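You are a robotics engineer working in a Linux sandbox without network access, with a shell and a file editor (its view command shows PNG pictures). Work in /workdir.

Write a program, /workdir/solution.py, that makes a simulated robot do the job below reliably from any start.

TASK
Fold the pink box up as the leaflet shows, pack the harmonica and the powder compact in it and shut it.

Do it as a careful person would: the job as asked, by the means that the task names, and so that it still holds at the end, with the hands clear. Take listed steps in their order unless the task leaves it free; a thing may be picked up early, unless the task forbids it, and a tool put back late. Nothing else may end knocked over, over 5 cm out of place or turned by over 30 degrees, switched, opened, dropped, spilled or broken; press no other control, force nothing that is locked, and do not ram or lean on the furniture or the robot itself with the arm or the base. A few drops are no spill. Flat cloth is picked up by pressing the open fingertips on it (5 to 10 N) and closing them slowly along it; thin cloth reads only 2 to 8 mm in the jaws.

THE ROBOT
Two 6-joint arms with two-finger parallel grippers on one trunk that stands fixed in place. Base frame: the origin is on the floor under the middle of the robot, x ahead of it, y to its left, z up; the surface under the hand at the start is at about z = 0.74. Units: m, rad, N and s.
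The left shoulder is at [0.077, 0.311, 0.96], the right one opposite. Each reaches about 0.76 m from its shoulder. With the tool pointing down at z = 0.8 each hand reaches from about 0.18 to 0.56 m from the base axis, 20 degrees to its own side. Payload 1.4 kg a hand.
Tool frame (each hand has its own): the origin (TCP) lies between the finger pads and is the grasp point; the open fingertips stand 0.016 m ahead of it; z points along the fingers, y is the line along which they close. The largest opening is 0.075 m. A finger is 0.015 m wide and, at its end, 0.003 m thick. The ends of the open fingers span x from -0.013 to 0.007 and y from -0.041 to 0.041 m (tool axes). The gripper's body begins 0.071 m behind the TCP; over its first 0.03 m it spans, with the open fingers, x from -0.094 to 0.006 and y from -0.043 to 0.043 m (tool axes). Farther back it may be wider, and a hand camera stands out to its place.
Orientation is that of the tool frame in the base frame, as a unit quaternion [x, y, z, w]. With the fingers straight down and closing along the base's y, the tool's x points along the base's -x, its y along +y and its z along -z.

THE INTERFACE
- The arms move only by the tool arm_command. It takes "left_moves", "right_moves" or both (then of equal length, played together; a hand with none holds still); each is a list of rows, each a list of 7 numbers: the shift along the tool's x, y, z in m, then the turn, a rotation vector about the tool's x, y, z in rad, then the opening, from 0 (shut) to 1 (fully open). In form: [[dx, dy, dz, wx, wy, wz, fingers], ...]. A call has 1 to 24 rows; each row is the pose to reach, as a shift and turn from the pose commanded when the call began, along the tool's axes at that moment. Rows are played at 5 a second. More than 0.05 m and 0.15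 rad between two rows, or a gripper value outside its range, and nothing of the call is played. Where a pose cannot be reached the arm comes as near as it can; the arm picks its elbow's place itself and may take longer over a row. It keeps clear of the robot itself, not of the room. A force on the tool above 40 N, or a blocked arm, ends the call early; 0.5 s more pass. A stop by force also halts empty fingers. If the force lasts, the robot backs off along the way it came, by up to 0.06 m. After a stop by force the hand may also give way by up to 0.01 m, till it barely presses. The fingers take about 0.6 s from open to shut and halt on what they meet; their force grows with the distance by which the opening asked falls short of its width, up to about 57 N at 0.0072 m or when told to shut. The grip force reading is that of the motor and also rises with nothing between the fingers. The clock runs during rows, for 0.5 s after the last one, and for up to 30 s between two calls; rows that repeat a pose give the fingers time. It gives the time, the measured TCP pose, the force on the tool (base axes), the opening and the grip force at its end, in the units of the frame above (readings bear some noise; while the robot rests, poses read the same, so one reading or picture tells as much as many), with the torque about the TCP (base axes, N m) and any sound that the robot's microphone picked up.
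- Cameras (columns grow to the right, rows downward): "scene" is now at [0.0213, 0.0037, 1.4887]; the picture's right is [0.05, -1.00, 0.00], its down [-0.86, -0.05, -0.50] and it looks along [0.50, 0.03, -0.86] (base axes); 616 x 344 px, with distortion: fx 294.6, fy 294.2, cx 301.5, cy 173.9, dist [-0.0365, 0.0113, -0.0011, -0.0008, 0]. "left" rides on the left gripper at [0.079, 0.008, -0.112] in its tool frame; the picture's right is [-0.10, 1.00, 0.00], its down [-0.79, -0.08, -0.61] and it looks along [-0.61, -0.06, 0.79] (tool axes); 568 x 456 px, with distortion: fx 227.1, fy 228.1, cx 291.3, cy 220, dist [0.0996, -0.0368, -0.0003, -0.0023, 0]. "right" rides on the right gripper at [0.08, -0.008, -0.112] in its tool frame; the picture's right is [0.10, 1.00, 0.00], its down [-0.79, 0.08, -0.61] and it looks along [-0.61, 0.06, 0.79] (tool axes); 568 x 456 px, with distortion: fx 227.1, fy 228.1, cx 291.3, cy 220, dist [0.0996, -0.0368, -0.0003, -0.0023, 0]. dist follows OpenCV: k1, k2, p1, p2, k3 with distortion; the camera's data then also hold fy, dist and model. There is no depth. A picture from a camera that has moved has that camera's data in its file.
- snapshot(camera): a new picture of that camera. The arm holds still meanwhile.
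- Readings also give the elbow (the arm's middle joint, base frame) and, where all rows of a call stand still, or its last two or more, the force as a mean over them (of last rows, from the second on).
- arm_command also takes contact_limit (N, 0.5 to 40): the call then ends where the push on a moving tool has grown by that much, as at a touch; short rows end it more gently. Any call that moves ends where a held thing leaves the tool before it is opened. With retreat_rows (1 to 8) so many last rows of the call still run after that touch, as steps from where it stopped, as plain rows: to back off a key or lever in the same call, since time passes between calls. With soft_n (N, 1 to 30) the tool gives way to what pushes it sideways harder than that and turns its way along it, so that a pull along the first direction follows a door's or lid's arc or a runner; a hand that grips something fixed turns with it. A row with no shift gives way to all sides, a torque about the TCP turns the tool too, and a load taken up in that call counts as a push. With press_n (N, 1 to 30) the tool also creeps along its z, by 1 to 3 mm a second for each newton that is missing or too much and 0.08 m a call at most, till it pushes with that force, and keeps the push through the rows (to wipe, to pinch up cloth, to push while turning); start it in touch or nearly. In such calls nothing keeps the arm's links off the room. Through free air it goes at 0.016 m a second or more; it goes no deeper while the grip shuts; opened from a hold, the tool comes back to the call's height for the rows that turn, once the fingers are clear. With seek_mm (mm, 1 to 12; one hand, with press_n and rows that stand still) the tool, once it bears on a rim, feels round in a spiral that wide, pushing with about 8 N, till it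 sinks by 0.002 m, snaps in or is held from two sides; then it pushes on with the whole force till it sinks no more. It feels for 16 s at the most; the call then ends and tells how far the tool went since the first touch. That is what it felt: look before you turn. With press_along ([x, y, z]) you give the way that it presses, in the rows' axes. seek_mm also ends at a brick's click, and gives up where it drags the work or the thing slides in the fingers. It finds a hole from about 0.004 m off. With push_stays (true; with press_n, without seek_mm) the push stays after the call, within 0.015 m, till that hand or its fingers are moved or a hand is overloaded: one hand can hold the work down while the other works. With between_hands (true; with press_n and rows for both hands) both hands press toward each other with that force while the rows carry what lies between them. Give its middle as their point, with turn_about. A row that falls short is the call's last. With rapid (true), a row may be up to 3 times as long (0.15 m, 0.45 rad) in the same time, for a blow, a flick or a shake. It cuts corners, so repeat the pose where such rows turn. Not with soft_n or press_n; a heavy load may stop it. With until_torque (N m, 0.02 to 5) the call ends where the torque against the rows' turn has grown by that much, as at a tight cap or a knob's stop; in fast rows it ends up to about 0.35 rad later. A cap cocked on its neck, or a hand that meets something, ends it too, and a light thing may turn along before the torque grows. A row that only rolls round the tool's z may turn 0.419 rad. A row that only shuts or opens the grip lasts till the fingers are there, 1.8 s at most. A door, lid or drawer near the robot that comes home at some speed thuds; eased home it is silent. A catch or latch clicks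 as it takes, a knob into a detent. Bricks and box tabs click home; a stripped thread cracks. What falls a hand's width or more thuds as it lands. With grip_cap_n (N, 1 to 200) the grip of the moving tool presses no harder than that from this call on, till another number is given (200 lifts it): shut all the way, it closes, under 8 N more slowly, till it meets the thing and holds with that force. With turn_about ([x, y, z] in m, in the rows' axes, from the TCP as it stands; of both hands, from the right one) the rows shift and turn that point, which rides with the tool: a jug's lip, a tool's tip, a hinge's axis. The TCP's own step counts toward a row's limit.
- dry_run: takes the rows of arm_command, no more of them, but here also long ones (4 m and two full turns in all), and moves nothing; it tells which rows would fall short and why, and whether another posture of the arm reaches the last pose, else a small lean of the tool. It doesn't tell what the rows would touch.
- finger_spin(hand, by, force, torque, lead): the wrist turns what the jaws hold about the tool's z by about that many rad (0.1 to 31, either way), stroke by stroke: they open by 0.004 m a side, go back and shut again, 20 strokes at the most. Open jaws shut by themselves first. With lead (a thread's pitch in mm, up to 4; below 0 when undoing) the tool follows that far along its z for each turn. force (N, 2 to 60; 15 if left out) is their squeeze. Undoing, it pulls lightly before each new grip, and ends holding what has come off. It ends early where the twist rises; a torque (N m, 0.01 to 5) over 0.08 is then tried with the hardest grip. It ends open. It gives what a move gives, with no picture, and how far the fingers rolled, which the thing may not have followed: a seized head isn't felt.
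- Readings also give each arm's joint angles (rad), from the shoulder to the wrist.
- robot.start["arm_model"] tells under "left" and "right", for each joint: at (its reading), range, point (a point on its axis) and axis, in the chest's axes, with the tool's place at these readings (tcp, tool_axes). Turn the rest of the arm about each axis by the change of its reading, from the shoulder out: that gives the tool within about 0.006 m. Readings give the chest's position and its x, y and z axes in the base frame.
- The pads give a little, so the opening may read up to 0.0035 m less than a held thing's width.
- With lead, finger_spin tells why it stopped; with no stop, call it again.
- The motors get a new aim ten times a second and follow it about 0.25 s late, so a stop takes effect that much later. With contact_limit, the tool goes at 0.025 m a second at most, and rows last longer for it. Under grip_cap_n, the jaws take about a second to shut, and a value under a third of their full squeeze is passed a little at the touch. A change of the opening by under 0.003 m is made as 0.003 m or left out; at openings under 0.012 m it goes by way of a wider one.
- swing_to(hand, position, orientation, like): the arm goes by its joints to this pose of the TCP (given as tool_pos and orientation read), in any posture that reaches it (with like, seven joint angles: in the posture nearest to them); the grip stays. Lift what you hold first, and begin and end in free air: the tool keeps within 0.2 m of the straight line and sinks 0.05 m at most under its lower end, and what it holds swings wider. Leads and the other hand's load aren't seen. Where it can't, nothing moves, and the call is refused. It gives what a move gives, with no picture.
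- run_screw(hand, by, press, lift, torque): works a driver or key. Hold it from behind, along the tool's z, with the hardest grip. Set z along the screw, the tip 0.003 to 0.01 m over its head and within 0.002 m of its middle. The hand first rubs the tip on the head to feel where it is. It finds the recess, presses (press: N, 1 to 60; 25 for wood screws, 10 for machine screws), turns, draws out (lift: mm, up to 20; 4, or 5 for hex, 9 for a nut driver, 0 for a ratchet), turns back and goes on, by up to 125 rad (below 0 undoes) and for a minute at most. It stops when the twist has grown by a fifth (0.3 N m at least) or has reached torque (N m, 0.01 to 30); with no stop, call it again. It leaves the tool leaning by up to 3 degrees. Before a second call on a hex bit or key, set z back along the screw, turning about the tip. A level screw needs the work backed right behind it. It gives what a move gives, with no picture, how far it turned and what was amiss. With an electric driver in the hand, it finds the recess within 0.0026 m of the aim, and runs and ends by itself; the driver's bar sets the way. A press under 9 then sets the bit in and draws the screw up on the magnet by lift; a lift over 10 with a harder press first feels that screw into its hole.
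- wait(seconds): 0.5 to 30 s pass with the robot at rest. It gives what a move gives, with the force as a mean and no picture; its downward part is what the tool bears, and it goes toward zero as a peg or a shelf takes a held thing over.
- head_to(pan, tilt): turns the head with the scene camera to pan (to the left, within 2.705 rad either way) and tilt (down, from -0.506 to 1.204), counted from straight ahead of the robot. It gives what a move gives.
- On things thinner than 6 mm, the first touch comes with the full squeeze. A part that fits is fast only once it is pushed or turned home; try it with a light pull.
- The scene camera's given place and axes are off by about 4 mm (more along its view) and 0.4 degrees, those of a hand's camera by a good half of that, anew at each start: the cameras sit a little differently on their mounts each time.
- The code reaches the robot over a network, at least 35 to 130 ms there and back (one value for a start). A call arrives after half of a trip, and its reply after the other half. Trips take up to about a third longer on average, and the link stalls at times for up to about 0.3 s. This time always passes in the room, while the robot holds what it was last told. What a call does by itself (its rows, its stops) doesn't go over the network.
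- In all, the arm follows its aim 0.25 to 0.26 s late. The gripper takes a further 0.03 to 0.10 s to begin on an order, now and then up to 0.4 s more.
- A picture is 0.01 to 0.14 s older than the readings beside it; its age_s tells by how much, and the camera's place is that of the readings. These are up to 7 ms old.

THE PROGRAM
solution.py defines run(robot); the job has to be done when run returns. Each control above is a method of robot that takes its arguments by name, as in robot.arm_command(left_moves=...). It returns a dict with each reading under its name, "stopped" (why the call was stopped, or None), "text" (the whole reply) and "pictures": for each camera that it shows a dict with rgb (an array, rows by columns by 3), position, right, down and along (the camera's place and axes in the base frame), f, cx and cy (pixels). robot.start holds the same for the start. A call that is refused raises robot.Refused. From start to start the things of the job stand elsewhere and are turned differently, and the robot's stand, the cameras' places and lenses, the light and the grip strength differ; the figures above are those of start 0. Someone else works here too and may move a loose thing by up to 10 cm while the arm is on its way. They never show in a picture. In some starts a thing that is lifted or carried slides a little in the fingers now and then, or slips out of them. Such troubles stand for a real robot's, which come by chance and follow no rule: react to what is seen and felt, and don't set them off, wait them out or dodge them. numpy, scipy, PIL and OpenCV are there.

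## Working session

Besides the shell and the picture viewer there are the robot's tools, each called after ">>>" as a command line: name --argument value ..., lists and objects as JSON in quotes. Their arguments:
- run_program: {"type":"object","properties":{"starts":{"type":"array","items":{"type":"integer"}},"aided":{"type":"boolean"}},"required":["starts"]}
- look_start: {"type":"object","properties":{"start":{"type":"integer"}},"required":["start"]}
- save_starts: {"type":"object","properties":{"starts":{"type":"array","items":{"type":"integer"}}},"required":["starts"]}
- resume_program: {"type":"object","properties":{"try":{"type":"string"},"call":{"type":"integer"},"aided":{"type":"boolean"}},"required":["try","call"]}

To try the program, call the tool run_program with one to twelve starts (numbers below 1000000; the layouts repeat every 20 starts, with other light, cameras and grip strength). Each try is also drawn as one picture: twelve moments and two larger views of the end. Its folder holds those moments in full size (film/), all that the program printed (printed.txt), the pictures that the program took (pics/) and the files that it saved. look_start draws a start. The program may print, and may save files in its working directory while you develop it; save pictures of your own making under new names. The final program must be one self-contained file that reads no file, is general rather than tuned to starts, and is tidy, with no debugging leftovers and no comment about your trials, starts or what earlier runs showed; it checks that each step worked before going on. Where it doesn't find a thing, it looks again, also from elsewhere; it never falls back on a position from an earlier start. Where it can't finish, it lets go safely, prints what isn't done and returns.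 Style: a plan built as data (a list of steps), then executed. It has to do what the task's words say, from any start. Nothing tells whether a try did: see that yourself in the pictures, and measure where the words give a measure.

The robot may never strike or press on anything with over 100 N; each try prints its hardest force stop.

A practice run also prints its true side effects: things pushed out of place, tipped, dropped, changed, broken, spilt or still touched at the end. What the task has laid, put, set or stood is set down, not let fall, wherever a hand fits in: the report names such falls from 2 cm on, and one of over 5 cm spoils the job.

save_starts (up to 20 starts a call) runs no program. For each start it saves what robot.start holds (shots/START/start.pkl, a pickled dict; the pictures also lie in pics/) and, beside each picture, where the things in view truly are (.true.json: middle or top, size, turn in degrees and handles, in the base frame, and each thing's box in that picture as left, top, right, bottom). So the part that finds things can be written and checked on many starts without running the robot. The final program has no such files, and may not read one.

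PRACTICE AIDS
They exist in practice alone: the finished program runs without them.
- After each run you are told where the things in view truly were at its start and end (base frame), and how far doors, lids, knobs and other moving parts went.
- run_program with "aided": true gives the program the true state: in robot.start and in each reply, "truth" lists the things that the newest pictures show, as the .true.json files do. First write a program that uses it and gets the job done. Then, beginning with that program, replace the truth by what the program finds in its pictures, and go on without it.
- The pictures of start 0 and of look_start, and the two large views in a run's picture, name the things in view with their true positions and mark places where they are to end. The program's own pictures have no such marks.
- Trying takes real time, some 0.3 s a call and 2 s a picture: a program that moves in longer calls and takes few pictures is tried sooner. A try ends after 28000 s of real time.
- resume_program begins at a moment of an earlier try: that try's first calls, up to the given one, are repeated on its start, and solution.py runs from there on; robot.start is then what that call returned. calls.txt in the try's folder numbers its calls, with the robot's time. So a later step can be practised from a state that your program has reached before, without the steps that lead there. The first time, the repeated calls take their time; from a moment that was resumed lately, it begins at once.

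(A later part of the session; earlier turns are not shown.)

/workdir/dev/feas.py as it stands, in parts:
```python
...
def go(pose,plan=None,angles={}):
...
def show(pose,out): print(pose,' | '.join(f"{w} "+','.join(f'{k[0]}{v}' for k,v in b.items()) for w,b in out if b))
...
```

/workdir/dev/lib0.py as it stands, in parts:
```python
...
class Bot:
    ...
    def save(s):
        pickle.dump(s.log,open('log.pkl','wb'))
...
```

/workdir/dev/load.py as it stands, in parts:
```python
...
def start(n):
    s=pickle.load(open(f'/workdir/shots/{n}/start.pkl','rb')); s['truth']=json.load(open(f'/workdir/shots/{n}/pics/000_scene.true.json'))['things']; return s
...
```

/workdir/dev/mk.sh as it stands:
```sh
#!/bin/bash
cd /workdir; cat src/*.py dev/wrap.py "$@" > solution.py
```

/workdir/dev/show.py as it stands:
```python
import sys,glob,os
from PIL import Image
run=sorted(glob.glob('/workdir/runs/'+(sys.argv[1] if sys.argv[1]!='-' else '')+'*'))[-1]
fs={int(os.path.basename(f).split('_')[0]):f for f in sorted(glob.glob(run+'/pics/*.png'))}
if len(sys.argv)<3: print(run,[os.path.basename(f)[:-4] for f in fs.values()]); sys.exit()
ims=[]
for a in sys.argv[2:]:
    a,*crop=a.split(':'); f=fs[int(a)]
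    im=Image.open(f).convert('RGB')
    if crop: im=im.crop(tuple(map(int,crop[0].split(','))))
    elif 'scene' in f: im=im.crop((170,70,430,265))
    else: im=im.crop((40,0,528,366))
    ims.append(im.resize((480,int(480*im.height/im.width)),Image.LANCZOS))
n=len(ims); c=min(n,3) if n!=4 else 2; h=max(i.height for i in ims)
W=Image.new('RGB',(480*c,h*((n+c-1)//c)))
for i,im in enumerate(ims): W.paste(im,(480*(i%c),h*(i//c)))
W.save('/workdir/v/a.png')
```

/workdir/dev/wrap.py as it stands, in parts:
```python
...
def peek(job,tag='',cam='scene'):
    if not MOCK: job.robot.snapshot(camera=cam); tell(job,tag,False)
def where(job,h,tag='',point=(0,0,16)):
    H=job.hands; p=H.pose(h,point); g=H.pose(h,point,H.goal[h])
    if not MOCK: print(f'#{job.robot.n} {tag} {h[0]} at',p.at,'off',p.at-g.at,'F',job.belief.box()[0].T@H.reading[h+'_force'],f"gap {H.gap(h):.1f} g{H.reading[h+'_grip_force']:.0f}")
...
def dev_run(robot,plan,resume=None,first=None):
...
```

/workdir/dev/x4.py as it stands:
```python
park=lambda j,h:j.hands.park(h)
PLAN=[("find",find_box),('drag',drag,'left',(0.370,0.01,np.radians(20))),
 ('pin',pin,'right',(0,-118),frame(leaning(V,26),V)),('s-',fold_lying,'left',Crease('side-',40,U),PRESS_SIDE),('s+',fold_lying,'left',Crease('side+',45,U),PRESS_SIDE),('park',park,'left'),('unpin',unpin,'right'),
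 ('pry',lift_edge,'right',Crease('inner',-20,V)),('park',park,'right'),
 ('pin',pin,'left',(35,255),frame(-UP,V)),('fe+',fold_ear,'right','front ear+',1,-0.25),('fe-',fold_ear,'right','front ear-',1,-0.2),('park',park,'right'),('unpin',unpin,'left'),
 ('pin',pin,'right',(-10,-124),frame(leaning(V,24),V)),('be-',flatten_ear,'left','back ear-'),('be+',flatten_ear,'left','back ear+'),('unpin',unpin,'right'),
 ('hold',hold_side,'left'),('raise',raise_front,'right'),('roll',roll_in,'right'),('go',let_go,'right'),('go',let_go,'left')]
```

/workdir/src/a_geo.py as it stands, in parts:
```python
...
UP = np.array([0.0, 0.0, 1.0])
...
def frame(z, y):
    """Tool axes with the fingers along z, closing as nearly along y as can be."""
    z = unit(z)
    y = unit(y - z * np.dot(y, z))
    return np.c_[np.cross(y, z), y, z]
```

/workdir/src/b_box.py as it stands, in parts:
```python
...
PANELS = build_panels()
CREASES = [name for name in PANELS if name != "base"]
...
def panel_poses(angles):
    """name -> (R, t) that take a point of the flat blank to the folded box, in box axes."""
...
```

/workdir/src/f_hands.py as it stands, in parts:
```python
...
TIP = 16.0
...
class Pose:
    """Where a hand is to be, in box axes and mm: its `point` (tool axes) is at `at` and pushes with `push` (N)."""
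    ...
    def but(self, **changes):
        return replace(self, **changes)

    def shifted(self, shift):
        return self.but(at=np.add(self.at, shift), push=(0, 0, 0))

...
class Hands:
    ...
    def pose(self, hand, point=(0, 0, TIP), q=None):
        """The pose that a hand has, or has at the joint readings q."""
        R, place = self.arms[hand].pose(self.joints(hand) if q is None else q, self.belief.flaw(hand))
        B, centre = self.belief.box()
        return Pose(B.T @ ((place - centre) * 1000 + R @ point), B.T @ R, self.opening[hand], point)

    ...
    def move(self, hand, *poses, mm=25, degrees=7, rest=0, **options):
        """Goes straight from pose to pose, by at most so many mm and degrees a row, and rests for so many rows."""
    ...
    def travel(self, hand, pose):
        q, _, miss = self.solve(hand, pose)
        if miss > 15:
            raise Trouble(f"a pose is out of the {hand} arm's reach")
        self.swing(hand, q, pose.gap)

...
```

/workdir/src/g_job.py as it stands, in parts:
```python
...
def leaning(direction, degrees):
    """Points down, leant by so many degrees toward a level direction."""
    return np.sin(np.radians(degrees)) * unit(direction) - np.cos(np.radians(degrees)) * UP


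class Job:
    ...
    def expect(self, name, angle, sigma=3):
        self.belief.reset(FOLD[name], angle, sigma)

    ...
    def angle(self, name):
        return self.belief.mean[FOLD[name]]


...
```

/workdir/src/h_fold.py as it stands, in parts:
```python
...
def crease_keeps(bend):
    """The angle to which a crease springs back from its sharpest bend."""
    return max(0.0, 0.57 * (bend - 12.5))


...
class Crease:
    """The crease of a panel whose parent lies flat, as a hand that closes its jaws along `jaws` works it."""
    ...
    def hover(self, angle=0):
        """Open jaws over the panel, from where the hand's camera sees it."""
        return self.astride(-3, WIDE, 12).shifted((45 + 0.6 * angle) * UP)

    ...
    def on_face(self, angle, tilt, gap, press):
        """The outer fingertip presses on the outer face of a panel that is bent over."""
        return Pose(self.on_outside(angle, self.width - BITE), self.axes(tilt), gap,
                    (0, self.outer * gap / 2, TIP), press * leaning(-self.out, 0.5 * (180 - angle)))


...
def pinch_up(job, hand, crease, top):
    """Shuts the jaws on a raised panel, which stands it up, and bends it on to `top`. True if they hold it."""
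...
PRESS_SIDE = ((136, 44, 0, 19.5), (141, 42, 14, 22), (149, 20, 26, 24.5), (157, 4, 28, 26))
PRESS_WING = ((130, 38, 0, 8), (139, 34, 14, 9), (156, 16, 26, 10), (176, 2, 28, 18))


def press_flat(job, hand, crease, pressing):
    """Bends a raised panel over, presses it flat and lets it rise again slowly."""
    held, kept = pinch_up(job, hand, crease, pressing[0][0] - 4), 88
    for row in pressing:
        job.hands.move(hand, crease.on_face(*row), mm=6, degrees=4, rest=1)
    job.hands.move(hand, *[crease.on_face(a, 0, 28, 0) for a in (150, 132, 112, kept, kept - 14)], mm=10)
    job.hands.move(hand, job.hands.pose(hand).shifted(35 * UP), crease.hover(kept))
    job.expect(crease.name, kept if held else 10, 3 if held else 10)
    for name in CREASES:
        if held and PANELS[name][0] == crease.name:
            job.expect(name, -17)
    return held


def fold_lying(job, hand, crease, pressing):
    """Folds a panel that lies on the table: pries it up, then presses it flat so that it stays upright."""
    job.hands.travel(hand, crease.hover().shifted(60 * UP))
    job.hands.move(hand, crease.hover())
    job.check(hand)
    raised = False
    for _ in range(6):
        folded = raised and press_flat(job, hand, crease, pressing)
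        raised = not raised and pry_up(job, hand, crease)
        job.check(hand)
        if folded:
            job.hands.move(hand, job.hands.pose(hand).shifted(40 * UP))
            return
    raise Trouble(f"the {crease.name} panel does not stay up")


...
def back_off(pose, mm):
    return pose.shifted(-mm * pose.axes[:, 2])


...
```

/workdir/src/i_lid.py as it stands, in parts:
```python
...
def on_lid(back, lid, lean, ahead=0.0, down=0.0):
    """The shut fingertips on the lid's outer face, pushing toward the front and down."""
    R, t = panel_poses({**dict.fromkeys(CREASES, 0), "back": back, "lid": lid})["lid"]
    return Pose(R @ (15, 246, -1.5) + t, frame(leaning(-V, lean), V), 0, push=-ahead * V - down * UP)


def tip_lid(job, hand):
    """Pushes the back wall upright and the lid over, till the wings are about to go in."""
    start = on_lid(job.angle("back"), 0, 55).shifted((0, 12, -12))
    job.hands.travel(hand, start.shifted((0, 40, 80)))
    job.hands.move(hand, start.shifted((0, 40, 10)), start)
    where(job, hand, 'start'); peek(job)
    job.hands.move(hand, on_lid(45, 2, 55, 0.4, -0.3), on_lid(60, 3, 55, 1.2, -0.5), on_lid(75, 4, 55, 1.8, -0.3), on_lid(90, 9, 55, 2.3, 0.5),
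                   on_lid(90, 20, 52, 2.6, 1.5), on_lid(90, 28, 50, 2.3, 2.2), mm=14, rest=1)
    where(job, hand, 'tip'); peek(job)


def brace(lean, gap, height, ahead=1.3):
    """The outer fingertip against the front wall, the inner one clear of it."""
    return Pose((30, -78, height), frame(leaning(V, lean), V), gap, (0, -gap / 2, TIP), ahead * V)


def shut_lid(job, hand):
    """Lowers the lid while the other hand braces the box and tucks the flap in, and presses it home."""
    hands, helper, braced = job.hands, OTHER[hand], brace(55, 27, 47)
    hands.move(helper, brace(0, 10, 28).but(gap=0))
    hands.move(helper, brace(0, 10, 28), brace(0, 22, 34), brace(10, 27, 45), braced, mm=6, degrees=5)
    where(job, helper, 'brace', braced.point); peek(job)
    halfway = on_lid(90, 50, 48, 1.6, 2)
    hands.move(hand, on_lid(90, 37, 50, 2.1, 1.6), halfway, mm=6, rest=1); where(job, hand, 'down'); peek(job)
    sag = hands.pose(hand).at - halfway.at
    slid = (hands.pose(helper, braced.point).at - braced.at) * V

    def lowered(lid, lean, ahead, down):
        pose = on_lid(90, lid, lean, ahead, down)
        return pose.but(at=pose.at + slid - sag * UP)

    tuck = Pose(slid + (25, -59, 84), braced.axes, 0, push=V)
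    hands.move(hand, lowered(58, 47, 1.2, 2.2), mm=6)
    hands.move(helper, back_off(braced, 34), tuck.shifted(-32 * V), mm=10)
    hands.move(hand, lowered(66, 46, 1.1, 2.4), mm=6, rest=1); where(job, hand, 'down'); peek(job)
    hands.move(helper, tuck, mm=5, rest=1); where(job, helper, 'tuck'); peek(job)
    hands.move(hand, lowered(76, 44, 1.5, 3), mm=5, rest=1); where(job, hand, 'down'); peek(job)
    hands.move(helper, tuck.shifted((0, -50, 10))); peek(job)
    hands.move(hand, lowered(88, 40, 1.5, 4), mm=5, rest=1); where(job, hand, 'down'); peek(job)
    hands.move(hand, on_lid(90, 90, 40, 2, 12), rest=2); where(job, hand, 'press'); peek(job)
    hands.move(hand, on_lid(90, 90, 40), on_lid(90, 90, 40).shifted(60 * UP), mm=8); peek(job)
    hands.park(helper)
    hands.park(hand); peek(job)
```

```bash
cd /workdir && cat src/c_view.py src/d_arm.py src/e_belief.py
```

```text
# ---------------------------------------------------------------- pictures

MAP_CELL = 0.004
MAP_POINTS = np.dstack([*np.mgrid[0.0:0.8:MAP_CELL, -0.6:0.6:MAP_CELL], np.full((200, 300), TABLE)])


def dark_tip(bright, near, half=14, zoom=8):
    """The pixel of the top of a dark wedge that rises from below to about the pixel `near`, or None."""
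    size = 2 * half + 1
    patch = cv2.resize(cv2.getRectSubPix(bright, (size, size), tuple(map(float, near))), None,
                       fx=zoom, fy=zoom, interpolation=cv2.INTER_CUBIC)
    dark, light = np.percentile(patch, 3), np.median(patch[:half * zoom])
    _, labels, stats, _ = cv2.connectedComponentsWithStats((patch < (dark + light) / 2).astype(np.uint8))
    if light < 1.4 * dark or len(stats) < 2:
        return None
    rows, columns = np.nonzero(labels == 1 + stats[1:, cv2.CC_STAT_AREA].argmax())
    top = columns[rows < rows.min() + 1.5 * zoom]
    if rows.min() == 0 or np.ptp(top) > 8 * zoom:
        return None
    return near + (np.array([top.mean() + 0.5, rows.min()]) / zoom - size / 2)


class View:
    """A picture without its lens distortion, and the colour maps that the fits use."""

    def __init__(self, picture):
        self.K = np.array([[picture["f"], 0, picture["cx"]], [0, picture["fy"], picture["cy"]], [0, 0, 1]])
        rgb = np.ascontiguousarray(picture["rgb"])
        self.height, self.width = rgb.shape[:2]
        maps = cv2.initUndistortRectifyMap(self.K, np.array(picture["dist"], float), None, self.K,
                                           (self.width, self.height), cv2.CV_32FC1)
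        self.rgb = cv2.remap(rgb.astype(np.float32), *maps, cv2.INTER_CUBIC)
        self.inside = cv2.erode(cv2.remap(np.ones(rgb.shape[:2], np.uint8), *maps, cv2.INTER_NEAREST),
                                np.ones((5, 5)), borderValue=0)
        r, g, b = gaussian_filter(self.rgb, (0.7, 0.7, 0)).transpose(2, 0, 1)
        self.pink = r + b - 2 * g
        self.yellow = (g - b) / (g + 25)
        self.bright = (r + g + b) / 3
        self.place = (np.array([picture["right"], picture["down"], picture["along"]]).T,
                      np.array(picture["position"]))

    def pixels(self, points):
        """Pixels of points given in camera axes."""
        return points[..., :2] / np.maximum(points[..., 2:], 1e-6) * self.K.diagonal()[:2] + self.K[:2, 2]

    def sample(self, image, pixels):
        return map_coordinates(image, [pixels[..., 1], pixels[..., 0]], order=1, mode="constant")

    def from_above(self, image, place):
        """An image laid on the table's plane, as a map of MAP_POINTS; place is the camera's."""
        pixels = self.pixels((MAP_POINTS - place[1]) @ place[0]).astype(np.float32)
        return cv2.remap(image.astype(np.float32), pixels, None, cv2.INTER_LINEAR)

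    def card_or_wood(self):
        """1 where the picture shows pink card, -1 where it shows the table, else 0."""
        redness = self.pink / (3 * self.bright + 30)
        card = (redness > 0.075) & (self.yellow < 0.16)
        wood = (redness < 0.04) & (self.yellow > 0.16)
        return (card.astype(np.float32) - wood) * self.inside

    def paint(self, canvas, corners, value, scale):
        """Fills the outline of a convex body whose corners are given in camera axes (mm)."""
        ahead, behind = corners[corners[:, 2] >= 15], corners[corners[:, 2] < 15]
        if not len(ahead):
            return
        cuts = [a + (b - a) * (15 - a[2]) / (b[2] - a[2]) for a in ahead for b in behind]
        pixels = (self.pixels(np.vstack([ahead, *cuts])) + 0.5) * scale - 0.5
        cv2.fillConvexPoly(canvas, cv2.convexHull(np.round(pixels * 4).astype(np.int32)), value, cv2.LINE_8, 2)

    def draw_box(self, poses, angles, scale=3):
        """Share of each pixel that shows card; poses take each panel into camera axes."""
        canvas = np.zeros((self.height * scale, self.width * scale), np.uint8)
        flat = {"base": True}
        for name in CREASES:
            flat[name] = flat[PANELS[name][0]] and abs(angles[name]) < 4
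        shown = [all(flat[name] for name in needs) for _, needs in GAPS]
        for lying in (True, False):
            for name, (R, t) in poses.items():
                for piece in PANELS[name][3] if flat[name] == lying else ():
                    corners = np.array([(u, v, w) for u, v in piece for w in (0, CARD)])
                    self.paint(canvas, corners @ R.T + t, 255, scale)
            R, t = poses["base"]
            for (gap, _), show in zip(GAPS, shown) if lying else ():
                if show:
                    self.paint(canvas, np.array([(u, v, CARD) for u, v in gap]) @ R.T + t, 0, scale)
        cover = cv2.resize(canvas, (self.width, self.height), interpolation=cv2.INTER_AREA) / np.float32(255)
        return cover, np.array(shown + [True])

    def match_edges(self, poses, angles, reach):
        """Seeks the box's outline within `reach` pixels of where the poses put it.

        Returns the numbers of the edge samples found, their pixels and normals, and how many were sought."""
        cover, shown = self.draw_box(poses, angles)
        cover = gaussian_filter(cover, 0.9)
        R, t = (np.array([pose[i] for pose in poses.values()])[EDGE_PANEL] for i in (0, 1))
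        points = np.einsum("nij,nj->ni", R, EDGE_POINT) + t
        at = self.pixels(points)
        along = self.pixels(points + np.einsum("nij,nj->ni", R, EDGE_TANGENT)) - at
        stretch = np.linalg.norm(along, axis=1) + 1e-9
        normal = along[:, ::-1] * (1, -1) / stretch[:, None]
        step = self.sample(cover, at - normal) - self.sample(cover, at + normal)
        normal *= np.where(step < 0, -1, 1)[:, None]
        keep = (points[:, 2] > 30) & shown[EDGE_GAP] & (self.sample(self.inside, at) > 0)
        keep &= np.where(EDGE_GAP >= 0, abs(step) > 0.08, abs(step) > 0.6) & (stretch > 0.15)
        index = np.flatnonzero(keep)
        at, normal, gap = at[index], normal[index], EDGE_GAP[index] >= 0

        def profile(image, half):
            return self.sample(image, at[:, None] + normal[:, None] * np.arange(-half, half + 0.1, 0.5)[:, None])

        pattern = profile(cover, 4)
        card = pattern[:, None] > 0.9
        pattern = pattern - pattern.mean(1, keepdims=True)
        size = (pattern ** 2).sum(1, keepdims=True) + 1e-6
        pink, yellow, bright, inside = (np.lib.stride_tricks.sliding_window_view(profile(image, reach + 4), 17, 1)
                                        for image in (self.pink, self.yellow, self.bright, self.inside))
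        gain = np.einsum("nsk,nk->ns", pink, pattern) / size
        likeness = gain * np.sqrt(size / (17 * pink.var(2) + 1e-3))
        on_wood = (yellow[..., -3] - yellow[..., 2] > 0.09) & (bright[..., -3] > 0.4 * bright[..., 2])
        in_card = ((pink > 20) | ~card).all(2)
        good = (likeness > 0.75) & (gain > 25) & (inside.min(2) > 0) & np.where(gap[:, None], in_card, on_wood)
        best = np.where(good, gain, 0).argmax(1)
        rows = np.arange(len(best))
        found = good[rows, best] & (best > 0) & (best < gain.shape[1] - 1)
        best = best.clip(1, gain.shape[1] - 2)
        a, b, c = (gain[rows, best + k] for k in (-1, 0, 1))
        found &= (b >= a) & (b >= c)
        shift = (best + 0.5 * (a - c) / np.minimum(a - 2 * b + c, -1e-6)) / 2 - reach
        return index[found], (at + normal * shift[:, None])[found], normal[found], len(index)

    def fit(self, model, mean, cov, reaches):
        """Iterated Kalman update of a state; model(state) gives the panel poses in camera axes and the angles.

        Returns the new mean and covariance, the edge samples that agree with it, and how many were sought."""
        state, prior, sigma = mean.copy(), np.linalg.inv(cov), np.sqrt(cov.diagonal())
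        info, agree, sought = prior, np.zeros(0, int), 0
        for reach in reaches:
            index, pixels, normal, sought = self.match_edges(*model(state), reach)
            if len(index) < 8:
                break

            def misses(x):
                poses = model(x)[0].values()
                R, t = (np.array([pose[i] for pose in poses])[EDGE_PANEL[index]] for i in (0, 1))
                return ((self.pixels(np.einsum("nij,nj->ni", R, EDGE_POINT[index]) + t) - pixels) * normal).sum(1)

            miss = misses(state)
            slope = np.array([misses(state + 1e-3 * e) - miss for e in np.diag(sigma)]).T / (1e-3 * sigma)
            change = np.zeros(len(state))
            for spread in reach * np.array([0.6, 0.4, 0.25, 0.2, 0.2]):
                weight = 1 / (1 + ((miss + slope @ change) / spread) ** 2) ** 2 / (1 + spread) ** 2
                info = prior + slope.T @ (slope * weight[:, None])
                change = -np.linalg.solve(info, slope.T @ (weight * miss) + prior @ (state - mean))
            state = state + change
            agree = index[abs(miss + slope @ change) < 1.0]
        return state, np.linalg.inv(info), agree, sought


# ---------------------------------------------------------------- the arms

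JOINTS = [0, 1, 3, 4, 5, 6]
STIFFNESS = np.array([80.0, 80.0, 80.0, 10.0, 10.0, 10.0])
FRICTION_LAG = np.array([0.003, 0.012, 0.006, 0.0045, 0.0065, 0.005])
NO_FLAW = np.zeros(11)


class Arm:
    """Kinematics of one arm. A flaw holds its joints' offsets, and the shift and tilt of its foot."""

    def __init__(self, start, hand):
        model = start["arm_model"][hand]
        chest, axes = np.array(start["chest position"]), np.array(start["chest axes"]).T
        self.zero = np.array(model["at"])[JOINTS]
        self.low, self.high = np.array(model["range"])[JOINTS].T
        self.points = np.array(model["point"])[JOINTS] @ axes.T + chest
        self.axes = [unit(axes @ model["axis"][j]) for j in JOINTS]
        self.tool = (Rotation.from_matrix(axes @ np.array(model["tool_axes"]).T).as_matrix(),
                     axes @ model["tcp"] + chest)

    def chain(self, q):
        """Tool axes, tool place and Jacobian at the joint angles q."""
        R, t, points, axes = np.eye(3), np.zeros(3), [], []
        for point, axis, angle in zip(self.points, self.axes, q - self.zero):
            points.append(R @ point + t)
            axes.append(R @ axis)
            R = R @ turn(axis, angle)
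            t = points[-1] - R @ point
        place, axes = R @ self.tool[1] + t, np.array(axes)
        return R @ self.tool[0], place, np.vstack([np.cross(axes, place - points).T, axes.T])

    def pose(self, q, flaw=NO_FLAW):
        R, place, _ = self.chain(q + flaw[:6])
        tilt = from_rotvec([*flaw[9:11], 0])
        return tilt @ R, self.points[0] + tilt @ (place - self.points[0]) + flaw[6:9]

    def solve(self, R, place, seed, flaw=NO_FLAW):
        """Joint readings that put the tool there, or as near as they can, and the miss in m."""
        tilt = from_rotvec([*flaw[9:11], 0])
        R, place = tilt.T @ R, self.points[0] + tilt.T @ (place - flaw[6:9] - self.points[0])
        q, weight = np.array(seed, float), np.array([1, 1, 1, 0.1, 0.1, 0.1])
        for _ in range(40):
            now, at, jacobian = self.chain(q + flaw[:6])
            miss = weight * np.r_[place - at, to_rotvec(R @ now.T)]
            jacobian = weight[:, None] * jacobian
            pull = jacobian.T @ miss
            jacobian[:, ((q <= self.low + 0.03) & (pull < 0)) | ((q >= self.high - 0.03) & (pull > 0))] = 0
            step = np.linalg.solve(jacobian.T @ jacobian + 1e-4 * np.eye(6), jacobian.T @ miss)
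            if abs(step).max() < 1e-4:
                break
            q = np.clip(q + step * min(1, 0.4 / abs(step).max()), self.low + 0.03, self.high - 0.03)
        return q, np.linalg.norm(miss)

    def solve_afresh(self, R, place, flaw=NO_FLAW):
        ahead = place - self.points[0]
        heading = -np.arctan2(ahead[1], ahead[0])
        return min((self.solve(R, place, [heading, 0.6, 1.7, 0.8, 1.57, roll], flaw) for roll in (-1.2, 1.2)),
                   key=lambda found: found[1])

# ---------------------------------------------------------------- what the robot believes

def state_layout():
    """Name -> slice of the estimated state, and each part's first uncertainty (m, rad; folds in degrees)."""
    flaw = np.r_[np.radians([1.5, 2.5, 2.5, 2.5, 2, 2]), [0.007] * 3, np.radians([0.5, 0.5])]
    parts = {"box": [0.02, 0.02, 0.1], "folds": [0.01] * len(CREASES), "slack": np.radians([0.15] * 6),
             "left": flaw, "right": flaw,
             "left camera": [0.002, 0.002, 0.005] + [0.005] * 3,
             "right camera": [0.002, 0.002, 0.005] + [0.005] * 3,
             "scene camera": [0.004, 0.004, 0.008] + [0.007] * 3}
    ends = np.cumsum([len(part) for part in parts.values()])
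    return ({name: slice(end - len(part), end) for (name, part), end in zip(parts.items(), ends)},
            np.concatenate(list(parts.values())))


PART, FIRST_SIGMA = state_layout()
FOLD = {name: PART["folds"].start + i for i, name in enumerate(CREASES)}


class Belief:
    """A Gaussian estimate of the box's place and folds, and of the errors of the arms and cameras."""

    def __init__(self, start):
        self.arms = {hand: Arm(start, hand) for hand in HANDS}
        self.mean, self.cov = np.zeros(len(FIRST_SIGMA)), np.diag(FIRST_SIGMA ** 2)
        self.mounts = {}
        for hand in HANDS:
            R = Rotation.from_quat(start[hand + "_orientation"]).as_matrix()
            axes, place = View(start["pictures"][hand]).place
            self.mounts[hand] = (R.T @ axes, R.T @ (place - start[hand + "_tool_pos"]))

    def flaw(self, hand):
        return self.mean[PART[hand]]

    def box(self, state=None):
        x, y, yaw = (self.mean if state is None else state)[PART["box"]]
        return turn(UP, yaw), np.array([x, y, TABLE])

    def angles(self, state=None):
        return dict(zip(CREASES, (self.mean if state is None else state)[PART["folds"]]))

    def reset(self, index, value, sigma):
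        """Forgets what was known about a part of the state."""
        self.mean[index] = value
        self.cov[index, :] = 0
        self.cov[:, index] = 0
        self.loosen(index, sigma)

    def loosen(self, index, sigma):
        index = np.arange(len(self.mean))[index]
        self.cov[index, index] += np.square(sigma)

    def mounted(self, camera, place, state):
        """A camera's axes and place, corrected for how it sits on its mount."""
        error = state[PART[camera + " camera"]]
        return place[0] @ from_rotvec(error[3:]), place[1] + place[0] @ error[:3]

    def camera(self, camera, view, q, state):
        """Where the camera truly was, in the base frame, when it took the view."""
        if camera == "scene":
            return self.mounted(camera, view.place, state)
        R, place = self.arms[camera].pose(q + state[PART["slack"]], state[PART[camera]])
        axes, offset = self.mounted(camera, self.mounts[camera], state)
        return R @ axes, place + R @ offset

    def model(self, camera, view, q):
        def in_camera(state):
            axes, place = self.camera(camera, view, q, state)
            B, centre = self.box(state)
            R, t = axes.T @ B, axes.T @ (centre - place) * 1000
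            angles = self.angles(state)
            return {name: (R @ r, R @ s + t) for name, (r, s) in panel_poses(angles).items()}, angles
        return in_camera

    def see(self, camera, view, q, widest, guesses=({},)):
        """Takes in a view of the box, starting from whichever guess at some folds explains it best.

        Returns the edge samples that agree; none if they are too few."""
        self.reset(PART["slack"], 0, FIRST_SIGMA[PART["slack"]])
        reaches = [reach for reach in (32, 24, 16, 10, 6, 4, 3, 3) if reach <= widest]
        fits = []
        for guess in guesses:
            mean = self.mean.copy()
            mean[[FOLD[name] for name in guess]] = list(guess.values())
            fits.append(view.fit(self.model(camera, view, q), mean, self.cov, reaches))
        mean, cov, agree, sought = max(fits, key=lambda fit: len(fit[2]))
        self.quality = (len(agree), sought)
        if len(agree) < max(25, 0.3 * sought):
            return agree[:0]
        self.mean, self.cov = mean, cov
        return agree

    def see_fingertips(self, hand, views):
        """Corrects a hand camera's mount by where the open fingertips show in its pictures."""
        bright = np.median([view.bright for view in views], 0).astype(np.float32)
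        for side in (-1, 1):
            def pixel(state):
                axes, offset = self.mounted(hand, self.mounts[hand], state)
                return views[0].pixels((np.array([6, side * 38.6, 16]) - offset * 1000) @ axes)

            found = dark_tip(bright, pixel(self.mean))
            if found is not None:
                steps = 1e-3 * FIRST_SIGMA
                slope = np.array([pixel(self.mean + e) - pixel(self.mean) for e in np.diag(steps)]).T / steps
                gain = self.cov @ slope.T @ np.linalg.inv(slope @ self.cov @ slope.T + 0.4 ** 2 * np.eye(2))
                self.mean = self.mean + gain @ (found - pixel(self.mean))
                self.cov = self.cov - gain @ slope @ self.cov

    def search_box(self, view):
        """Seeks the box all over the table in a scene picture, by its silhouette. True if it is there."""
        place = self.camera("scene", view, None, self.mean)
        signs = view.from_above(view.card_or_wood(), place)
        state, best = self.mean.copy(), (0, None)
        model = self.model("scene", view, None)
        for turns in (np.arange(-np.pi, np.pi, 0.12), np.arange(-0.1, 0.11, 0.025)):
            state[PART["box"]] = centre = (0.38, 0, 0) if best[1] is None else best[1]
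            best = (0, None)
            for yaw in centre[2] + turns:
                state[PART["box"].stop - 1] = yaw
                shape = (view.from_above(view.draw_box(*model(state), scale=1)[0], place) > 0.5).astype(np.uint8)
                pattern = 2.0 * shape - cv2.dilate(shape, np.ones((9, 9)))
                scores = cv2.matchTemplate(np.pad(signs, 70), pattern.astype(np.float32), cv2.TM_CCORR)
                shift = (np.array(np.unravel_index(scores.argmax(), scores.shape)) - 70) * MAP_CELL
                score = scores.max() / max(abs(pattern).sum(), 1)
                if score > best[0]:
                    best = (score, (*(centre[:2] + shift), yaw))
            if best[0] < 0.35:
                return False
        self.reset(PART["box"], best[1], FIRST_SIGMA[PART["box"]])
        return True
```

```bash
cd /workdir && python3 - <<'E'
import re
p='src/h_fold.py'; s=open(p).read()
old=s[s.index("def press_flat"):s.index("def fold_lying")]
new='''def press_flat(job, hand, crease, pressing):
    """Bends a raised panel over, presses it down and lets it rise again slowly."""
    held, bend = pinch_up(job, hand, crease, pressing[0][0] - 4), pressing[-1][0]
    kept = crease_keeps(bend) + 5
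    for row in pressing:
        job.hands.move(hand, crease.on_face(*row), mm=6, degrees=4, rest=1)
    peek(job)
    job.hands.move(hand, *[crease.on_face(a, 0, 28, 0) for a in np.linspace(bend - 12, kept - 16, 5)], mm=10)
    job.hands.move(hand, job.hands.pose(hand).shifted(35 * UP), crease.hover(kept))
    job.expect(crease.name, kept if held else 10, 3 if held else 10)
    for name in CREASES:
        if held and PANELS[name][0] == crease.name:
            job.expect(name, -17)
    return held


'''
s=s.replace(old,new)
s=s.replace("(176, 2, 28, 18))\n","(176, 2, 28, 18))\nPRESS_FLAP = ((134, 40, 0, 4), (134, 36, 14, 3))\n")
open(p,'w').write(s)
p='src/i_lid.py'; s=open(p).read()
old=s[s.index("def tip_lid"):s.index("def brace")]
new='''def tip_lid(job, hand):
    """Pushes the back wall upright and the lid over, till the wings are about to go in."""
    def at_edge(back, lean, clear=0.0):
        R, t = panel_poses({**dict.fromkeys(CREASES, 0), "back": back})["lid"]
        return Pose(R @ (15, 282 + clear, 0) + t, frame(leaning(-V, lean), V), 0, (0, -10, TIP - 22))

    back = job.angle("back")
    job.hands.travel(hand, at_edge(back, 22, 35).shifted(80 * UP))
    job.hands.move(hand, at_edge(back, 22, 0).shifted(35 * V), at_edge(back, 30), mm=14)
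    where(job, hand, 'start'); peek(job)
    job.hands.move(hand, at_edge(back + 12, 38), at_edge(45, 48), mm=14)
    where(job, hand, 'edge'); peek(job)
    job.hands.move(hand, on_lid(60, 3, 55, 0.8, -0.5), on_lid(75, 4, 55, 1.2, -0.3), on_lid(90, 9, 55, 1.6, 0),
                   on_lid(90, 20, 52, 1.8, 0.3), on_lid(90, 28, 50, 1.6, 0.5), mm=14, rest=1)
    where(job, hand, 'tip'); peek(job)


'''
s=s.replace(old,new)
old=s[s.index("    tuck = Pose(slid"):s.index("    hands.move(hand, lowered(88")]
new='''    tuck = Pose(slid + (25, -55, 90), braced.axes, 0, push=1.5 * V)
    hands.move(hand, lowered(56, 47, 1.2, 2.2), mm=6)
    hands.move(helper, back_off(braced, 44), tuck.shifted(-50 * V), mm=10)
    hands.move(hand, lowered(64, 46, 1.1, 2.4), mm=6, rest=1); where(job, hand, 'down'); peek(job)
    hands.move(helper, tuck, mm=5, rest=1); where(job, helper, 'tuck'); peek(job)
    hands.move(hand, lowered(69, 45, 1.3, 2.7), mm=5); peek(job)
    hands.move(helper, tuck.but(at=tuck.at - (0, 3, 14)), mm=5); where(job, helper, 'tuck'); peek(job)
    hands.move(hand, lowered(76, 44, 1.5, 3), mm=5, rest=1); where(job, hand, 'down'); peek(job)
    hands.move(helper, tuck.shifted((0, -55, 0))); peek(job)
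'''
s=s.replace(old,new)
open(p,'w').write(s)
E
cat > dev/y1.py <<'E'
LID=[('flap',fold_lying,'left',Crease('flap',-40,V),PRESS_FLAP),('raise',raise_lid,'left'),('tip',tip_lid,'left'),('shut',shut_lid,'left')]
def run(robot): dev_run(robot,LID,('068_start10',285),0)
E
dev/mk.sh dev/x4.py dev/y1.py; cat > /tmp/f.py <<'E'
import sys; sys.path.insert(0,'/workdir/dev'); sys.argv=['x','v']
from feas import *
plan=[('hold',G['hold_front'],'right')]+G['LID']
show((372,-53,-5),go((372,-53,-5),plan,{'side+':90,'side-':90}))
E
OMP_NUM_THREADS=1 python3 /tmp/f.py
```

```text
(372, -53, -5) raise a19 | shut a16
```

>>> resume_program --try "068_start10" --call 285 --aided true

```text
start 10: the program ran to its end; ended at 585 s after 77 calls; force stops 0; side effects: none; picture: runs/073_start10/film.png
truly, at the start (base frame, m): pink box middle [0.351, 0.054, 0.741], turned 23.0 degrees; harmonica middle [0.589, 0.187, 0.749], turned -7.0 degrees; pink box inside top [0.35, 0.056, 0.743], turned 23.0 degrees; powder compact middle [0.608, -0.156, 0.748], turned -63.0 degrees; cedar ring middle [0.335, 0.505, 0.79], turned -81.0 degrees; folded orange t-shirt middle [0.336, 0.51, 0.771], turned -89.0 degrees; folded red t-shirt middle [0.335, 0.502, 0.75], turned -91.0 degrees; pink box left front ear middle [0.29, -0.084, 0.741], turned to -0.0 degrees (shut 90.0, open 0.0); pink box wall top middle [0.406, -0.074, 0.741], turned to -0.0 degrees (shut 90.0, open 0.0); pink box inner wall middle [0.419, -0.104, 0.741], turned to -0.0 degrees (shut 90.0, open 0.0); pink box front wall middle [0.393, -0.044, 0.741], turned to -0.0 degrees (shut 90.0, open 0.0); pink box left side middle [0.249, 0.01, 0.741], turned to -0.0 degrees (shut 90.0, open 0.0);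 pink box right front ear middle [0.494, 0.004, 0.741], turned to -0.0 degrees (shut 90.0, open 0.0); pink box lid flap middle [0.232, 0.333, 0.741], turned to 0.0 degrees (shut 90.0, open 0.0); pink box left back ear middle [0.209, 0.105, 0.741], turned to 0.0 degrees (shut 90.0, open 0.0); blue shorts middle [0.571, 0.48, 0.775], its own corners (two of the hem, then the upper outer ends) [[0.522, 0.496, 0.745], [0.564, 0.38, 0.745], [0.605, 0.428, 0.745], [0.602, 0.473, 0.745]], the middle of its top edge [0.665, 0.509, 0.749], 26% lying open
truly, at the end (base frame, m): pink box middle [0.375, -0.046, 0.741], turned -4.0 degrees; harmonica middle [0.589, 0.187, 0.749], turned -7.0 degrees; powder compact middle [0.608, -0.156, 0.748], turned -63.0 degrees; cedar block middle [0.295, -0.435, 0.779], turned -73.0 degrees; brush middle [0.37, -0.435, 0.784], turned -88.0 degrees; folded grey shorts middle [0.336, -0.432, 0.763], turned -89.0 degrees; folded black shorts middle [0.323, -0.442, 0.747], turned -91.0 degrees; cedar ring middle [0.335, 0.505, 0.79], turned -81.0 degrees; folded orange t-shirt middle [0.336, 0.51, 0.771], turned -89.0 degrees; folded red t-shirt middle [0.335, 0.502, 0.75], turned -91.0 degrees; pink box wall top middle [0.369, -0.119, 0.801], turned to 86.2 degrees (shut 90.0, open 0.0); pink box front wall middle [0.369, -0.122, 0.771], turned to 89.5 degrees (shut 90.0, open 0.0); pink box inner wall middle [0.369, -0.115, 0.772], turned to 93.1 degrees (shut 90.0, open 0.0); pink box lid flap middle [0.37, -0.111, 0.775], turned to 87.4 degrees (shut 90.0, open 0.0); green t-shirt middle [0.57, -0.401, 0.776], its own corners (two of the hem, then the upper outer ends) [[0.491, -0.405, 0.745], [0.563, -0.397, 0.745], [0.619, -0.499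, 0.745], [0.515, -0.324, 0.745]], the middle of its top edge [0.654, -0.424, 0.749], 21% lying open; white tray middle [0.567, -0.41, 0.765], turned -90.0 degrees
truly, parts that move: pink box left front ear turns from 90 (shut) to 0 (open) degrees: -0 at the start, -0 to -0 on the way, -0 at the end; pink box wall top turns from 90 (shut) to 0 (open) degrees: -0 at the start, -0 to 86.9 on the way, 86.2 at the end; pink box inner wall turns from 90 (shut) to 0 (open) degrees: -0 at the start, -0 to 95 on the way, 93.1 at the end; pink box front wall turns from 90 (shut) to 0 (open) degrees: -0 at the start, -0 to 90.4 on the way, 89.5 at the end; pink box left side turns from 90 (shut) to 0 (open) degrees: -0 at the start, -0 to 89.5 on the way, 89.5 at the end; pink box right front ear turns from 90 (shut) to 0 (open) degrees: -0 at the start, -0 to 89.9 on the way, 89.9 at the end; pink box lid flap turns from 90 (shut) to 0 (open) degrees: 0 at the start, 0 to 141.9 on the way, 87.4 at the end; pink box left back ear turns from 90 (shut) to 0 (open) degrees: 0 at the start, 0 to 90.1 on the way, 89.8 at the end
8.9   0.4] off [-0.8  2.7 -0.6] F [ 0.4 -2.4 24.4] gap 64.8 g14
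#292 tilt l at [-41.  261.    0.9] off [-1.  -1.5 -2.1] F [-1.7  0.9 27.8] gap 59.7 g8
#293  box(372,-51,-4) flap=32
#298 grip l at [-39.6 298.4   0.4] off [ 0.4  2.2 -0.7] F [-4.  -0.4 25.3] gap 64.3 g11
#299 tilt l at [-39.9 260.9   0.3] off [ 0.1 -1.6 -2.7] F [-1.1  0.8 25. ] gap 57.8 g7
#300  box(372,-51,-4) flap=42
#304 l(74, 169) box(372,-51,-4) err[-0.4 -4.7 -0.9] flap=16/17 w-=96/89 w+=97/88
#311  box(372,-53,-4) flap=142
#314 l(81, 187) box(372,-53,-4) err[ 1.3 -6.7 -0.8] flap=76/76 w-=96/88 w+=97/88
== 1 raise @315 t=516.8
#318 l(63, 210) box(372,-53,-5) err[-2.3 -5.2 -0.7] w-=96/88 w+=97/88
#320 pinch l at [-74.6 207.5  36.1] off [-2.3  2.5 -3.1] F [-0.4 -0.2  0.7] gap 2.5 g17
#321  box(372,-53,-5)
#322 lift l at [-74.5  97.9 127.9] off [-2.1  1.4 -5.2] F [-3.2  4.6 -2.1] gap 2.5 g17
#323  box(372,-53,-4,tilt1) inner=94 rim=87 lid=-2 back=62
#327 s(185, 280) box(372,-53,-5) err[ 0.8 -7.   0.5] inner=94/98 rim=87/82 back=17/18
== 2 tip @327 t=539.3
#329 start l at [ 10.4 274.5  37. ] off [-4.6  4.2 -1.8] F [-6.1  0.4  1.6] gap 0.0 g39
#330  box(372,-53,-5)
#331 edge l at [ 11.1 218.3 119.8] off [-3.9  5.  -3.6] F [ 2.4  1.6 -2.5] gap 0.0 g39
#332  box(372,-53,-5) lid=3 back=40
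#333 tip l at [ 12.2  29.1 156.4] off [-2.8  1.  -2.9] F [-3.   2.2  0.7] gap 0.0 g39
#334  box(372,-53,-5) lid=27 back=90
== 3 shut @334 t=550.7
#336 brace r at [ 28.4 -76.4  45.4] off [-1.6  1.6 -1.6] F [1.1 0.6 0.9] gap 26.5 g0
#337  box(373,-52,-4,tilt1)
#338 down l at [ 13.2  -3.5 126. ] off [-1.8  1.6 -7.9] F [-3.3  2.5  2.5] gap 0.0 g39
#339  box(374,-52,-4) lid=52
#342 down l at [ 13.8 -14.4 108.4] off [ -1.2   4.  -11.4] F [-1.6  1.7  2.2] gap 0.0 g39
#343  box(374,-52,-4) lid=64
#344 tuck r at [ 24.8 -53.7  87. ] off [-0.2 -0.7 -3. ] F [ 3.4 -2.3 -1.8] gap 0.0 g40
#345  box(374,-52,-4) flap=112
#347  box(374,-52,-4) flap=114 lid=68
#348 tuck r at [ 24.6 -53.5  74.5] off [-0.4  2.6 -1.5] F [-0.7 -0.1  1.3] gap 0.0 g39
#349  box(375,-44,-4) flap=101 lid=72
#350 down l at [ 14.1 -21.2  88.8] off [-0.9  5.6 -9.7] F [-2.9  4.   2.3] gap 0.0 g39
#351  box(375,-44,-4) lid=77
#353  box(374,-44,-4) flap=98
#354 down l at [ 11.7 -23.7  60.2] off [ -3.3   6.9 -15.7] F [-3.5  1.5  2.3] gap 0.0 g40
#355  box(374,-44,-4) lid=92 flap=88
#356 press l at [ 12.7 -22.8  58.2] off [-2.3  9.9 -6. ] F [-1.9  4.3 15.5] gap 0.0 g40
#357  box(374,-44,-4)
#359  box(375,-46,-4) back=88
#362  box(375,-46,-4)
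== end @362 t=585.3
```

```bash
cd /workdir
python3 dev/show.py 073 | tr -d "'" | cut -c1-700
```

```text
/workdir/runs/073_start10 [346_left, 351_scene, 358_scene, 362_left, 369_scene, 372_left, 376_left, 379_scene, 381_scene, 385_scene, 388_scene, 390_scene, 392_scene, 395_scene, 397_scene, 401_scene, 403_scene, 405_scene, 407_scene, 409_scene, 411_scene, 413_scene, 415_scene, 417_scene, 420_scene]
```

View /workdir/runs/073_start10/film/11_585s.png

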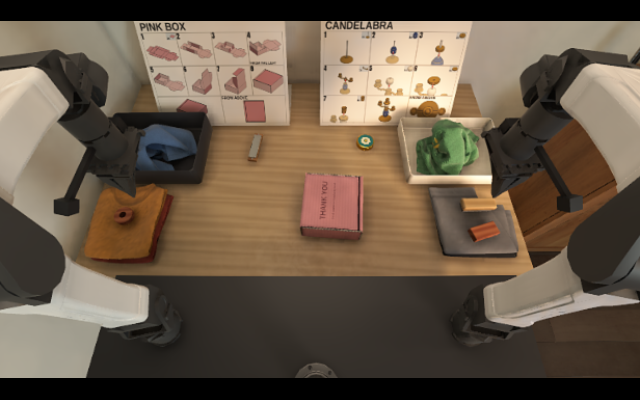

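```bash
cd /workdir && cat dev/load.py dev/mock.py; cat > /tmp/crops.py <<'E'
import json,pickle,numpy as np,cv2
from PIL import Image
rows=[]
for n in range(20):
    S=pickle.load(open(f'shots/{n}/start.pkl','rb')); p=S['pictures']['scene']
    T={t['name']:t for t in json.load(open(f'shots/{n}/pics/000_scene.true.json'))['things']}
    ims=[]
    for nm in('harmonica','powder compact'):
        if nm not in T: ims.append(np.zeros((150,150,3),np.uint8)); continue
        c=(np.array(T[nm]['centre'])-p['position'])@np.array([p['right'],p['down'],p['along']]).T
        u,v=c[:2]/c[2]*p['f']+[p['cx'],p['cy']]
        ims.append(cv2.resize(cv2.getRectSubPix(np.ascontiguousarray(p['rgb']),(50,50),(u,v)),(150,150),interpolation=cv2.INTER_CUBIC))
    rows.append(np.hstack(ims))
W=np.vstack([np.hstack(rows[i:i+4]) for i in range(0,20,4)])
Image.fromarray(W).save('v/a.png')
E
python3 /tmp/crops.py
```

```text
import sys,glob,pickle,json,time,os
for f in sorted(glob.glob('/workdir/src/*.py')): exec(compile(open(f).read(),f,'exec'))
from PIL import Image
np.set_printoptions(precision=4, suppress=True, linewidth=200,legacy='1.25')
def start(n):
    s=pickle.load(open(f'/workdir/shots/{n}/start.pkl','rb')); s['truth']=json.load(open(f'/workdir/shots/{n}/pics/000_scene.true.json'))['things']; return s
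def thing(o,name): return next((t for t in o['truth'] if t['name']==name),None)
def grid(ims,c,path='/workdir/v/a.png',scale=1):
    h=max(i.shape[0] for i in ims); w=max(i.shape[1] for i in ims); W=np.zeros((h*((len(ims)+c-1)//c),w*c,3),np.uint8)
    for k,i in enumerate(ims): W[h*(k//c):h*(k//c)+i.shape[0],w*(k%c):w*(k%c)+i.shape[1]]=i.clip(0,255)
    Image.fromarray(cv2.resize(W,None,fx=scale,fy=scale,interpolation=cv2.INTER_AREA if scale<1 else cv2.INTER_CUBIC)).save(path)
def overlay(V,poses,ang,agree):
    im=V.rgb.clip(0,255).astype(np.uint8).copy(); R,t=(np.array([p[i] for p in poses.values()])[EDGE_PANEL[agree]] for i in (0,1))
    cov=V.draw_box(poses,ang)[0]; im[cv2.Canny((cov*255).astype(np.uint8),50,150)>0]=(0,0,255)
    for x,y in V.pixels(np.einsum('nij,nj->ni',R,EDGE_POINT[agree])+t): cv2.circle(im,(int(round(x)),int(round(y))),1,(0,255,0),-1)
    return im
TRUE={'side+':'right side','side-':'left side','front ear+':'right front ear','front ear-':'left front ear','back ear+':'right back ear','back ear-':'left back ear','front':'front wall','rim':'wall top','inner':'inner wall','back':'back wall','lid':'lid','flap':'lid flap','wing+':'right lid wing','wing-':'left lid wing'}
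def looks(run):
    d=glob.glob(f'/workdir/runs/{run}*')[0]; S=pickle.load(open(sorted(glob.glob(d+'/state_*.pkl'))[0],'rb'))
    L={l['n']:l for l in pickle.load(open(d+'/looks.pkl','rb'))}
    for l in L.values(): l['true']={n:t['now'] for t in l['truth'] for n,tn in TRUE.items() if t['name']=='pink box '+tn}
    return Belief(S['start']),L
import sys,pickle,json,numpy as np,os
from scipy.spatial.transform import Rotation as Rot
sys.path.insert(0,'/workdir/dev')
class Refused(Exception): pass
class Mock:
    Refused=Refused
    def __init__(s,n,G):
        s.G=G; s.start=pickle.load(open(f'/workdir/shots/{n}/start.pkl','rb'))
        s.start['truth']=json.load(open(f'/workdir/shots/{n}/pics/000_scene.true.json'))['things']
        s.o={k:v for k,v in s.start.items() if k not in('pictures','arm_model')}; s.o['stopped']=None; s.o['text']=''; s.n=0; s.rows=0
    def arm_command(s,left_moves=None,right_moves=None,**k):
        s.n+=1; H=s.G['JOB'].hands
        for h,m in(('left',left_moves),('right',right_moves)):
            if not m: continue
            s.rows+=len(m); assert len(m)<=24; a=np.zeros(7); a[[0,1,3,4,5,6]]=H.goal[h]; s.o[h+'_joint angles']=list(a); s.o[h+'_finger_gap']=H.opening[h]/1000; s.o[h+"_grip_force"]=10
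        return dict(s.o)
    def wait(s,seconds): s.n+=1; return dict(s.o)
    def head_to(s,pan,tilt): s.n+=1; return dict(s.o)
    def snapshot(s,camera): s.n+=1; return dict(pictures={camera:None},truth=s.start['truth'],text='',stopped=None)
if __name__=='__main__':
    os.makedirs('/tmp/mock',exist_ok=True); os.chdir('/tmp/mock'); import types; M=types.ModuleType('sol'); sys.modules['sol']=M; G=M.__dict__; G['MOCK']=True; exec(compile(open('/workdir/solution.py').read(),'/workdir/solution.py','exec'),G)
    for n in sys.argv[1:]: r=Mock(int(n),G); G['run'](r); print('start',n,'calls',r.n,'rows',r.rows)
```

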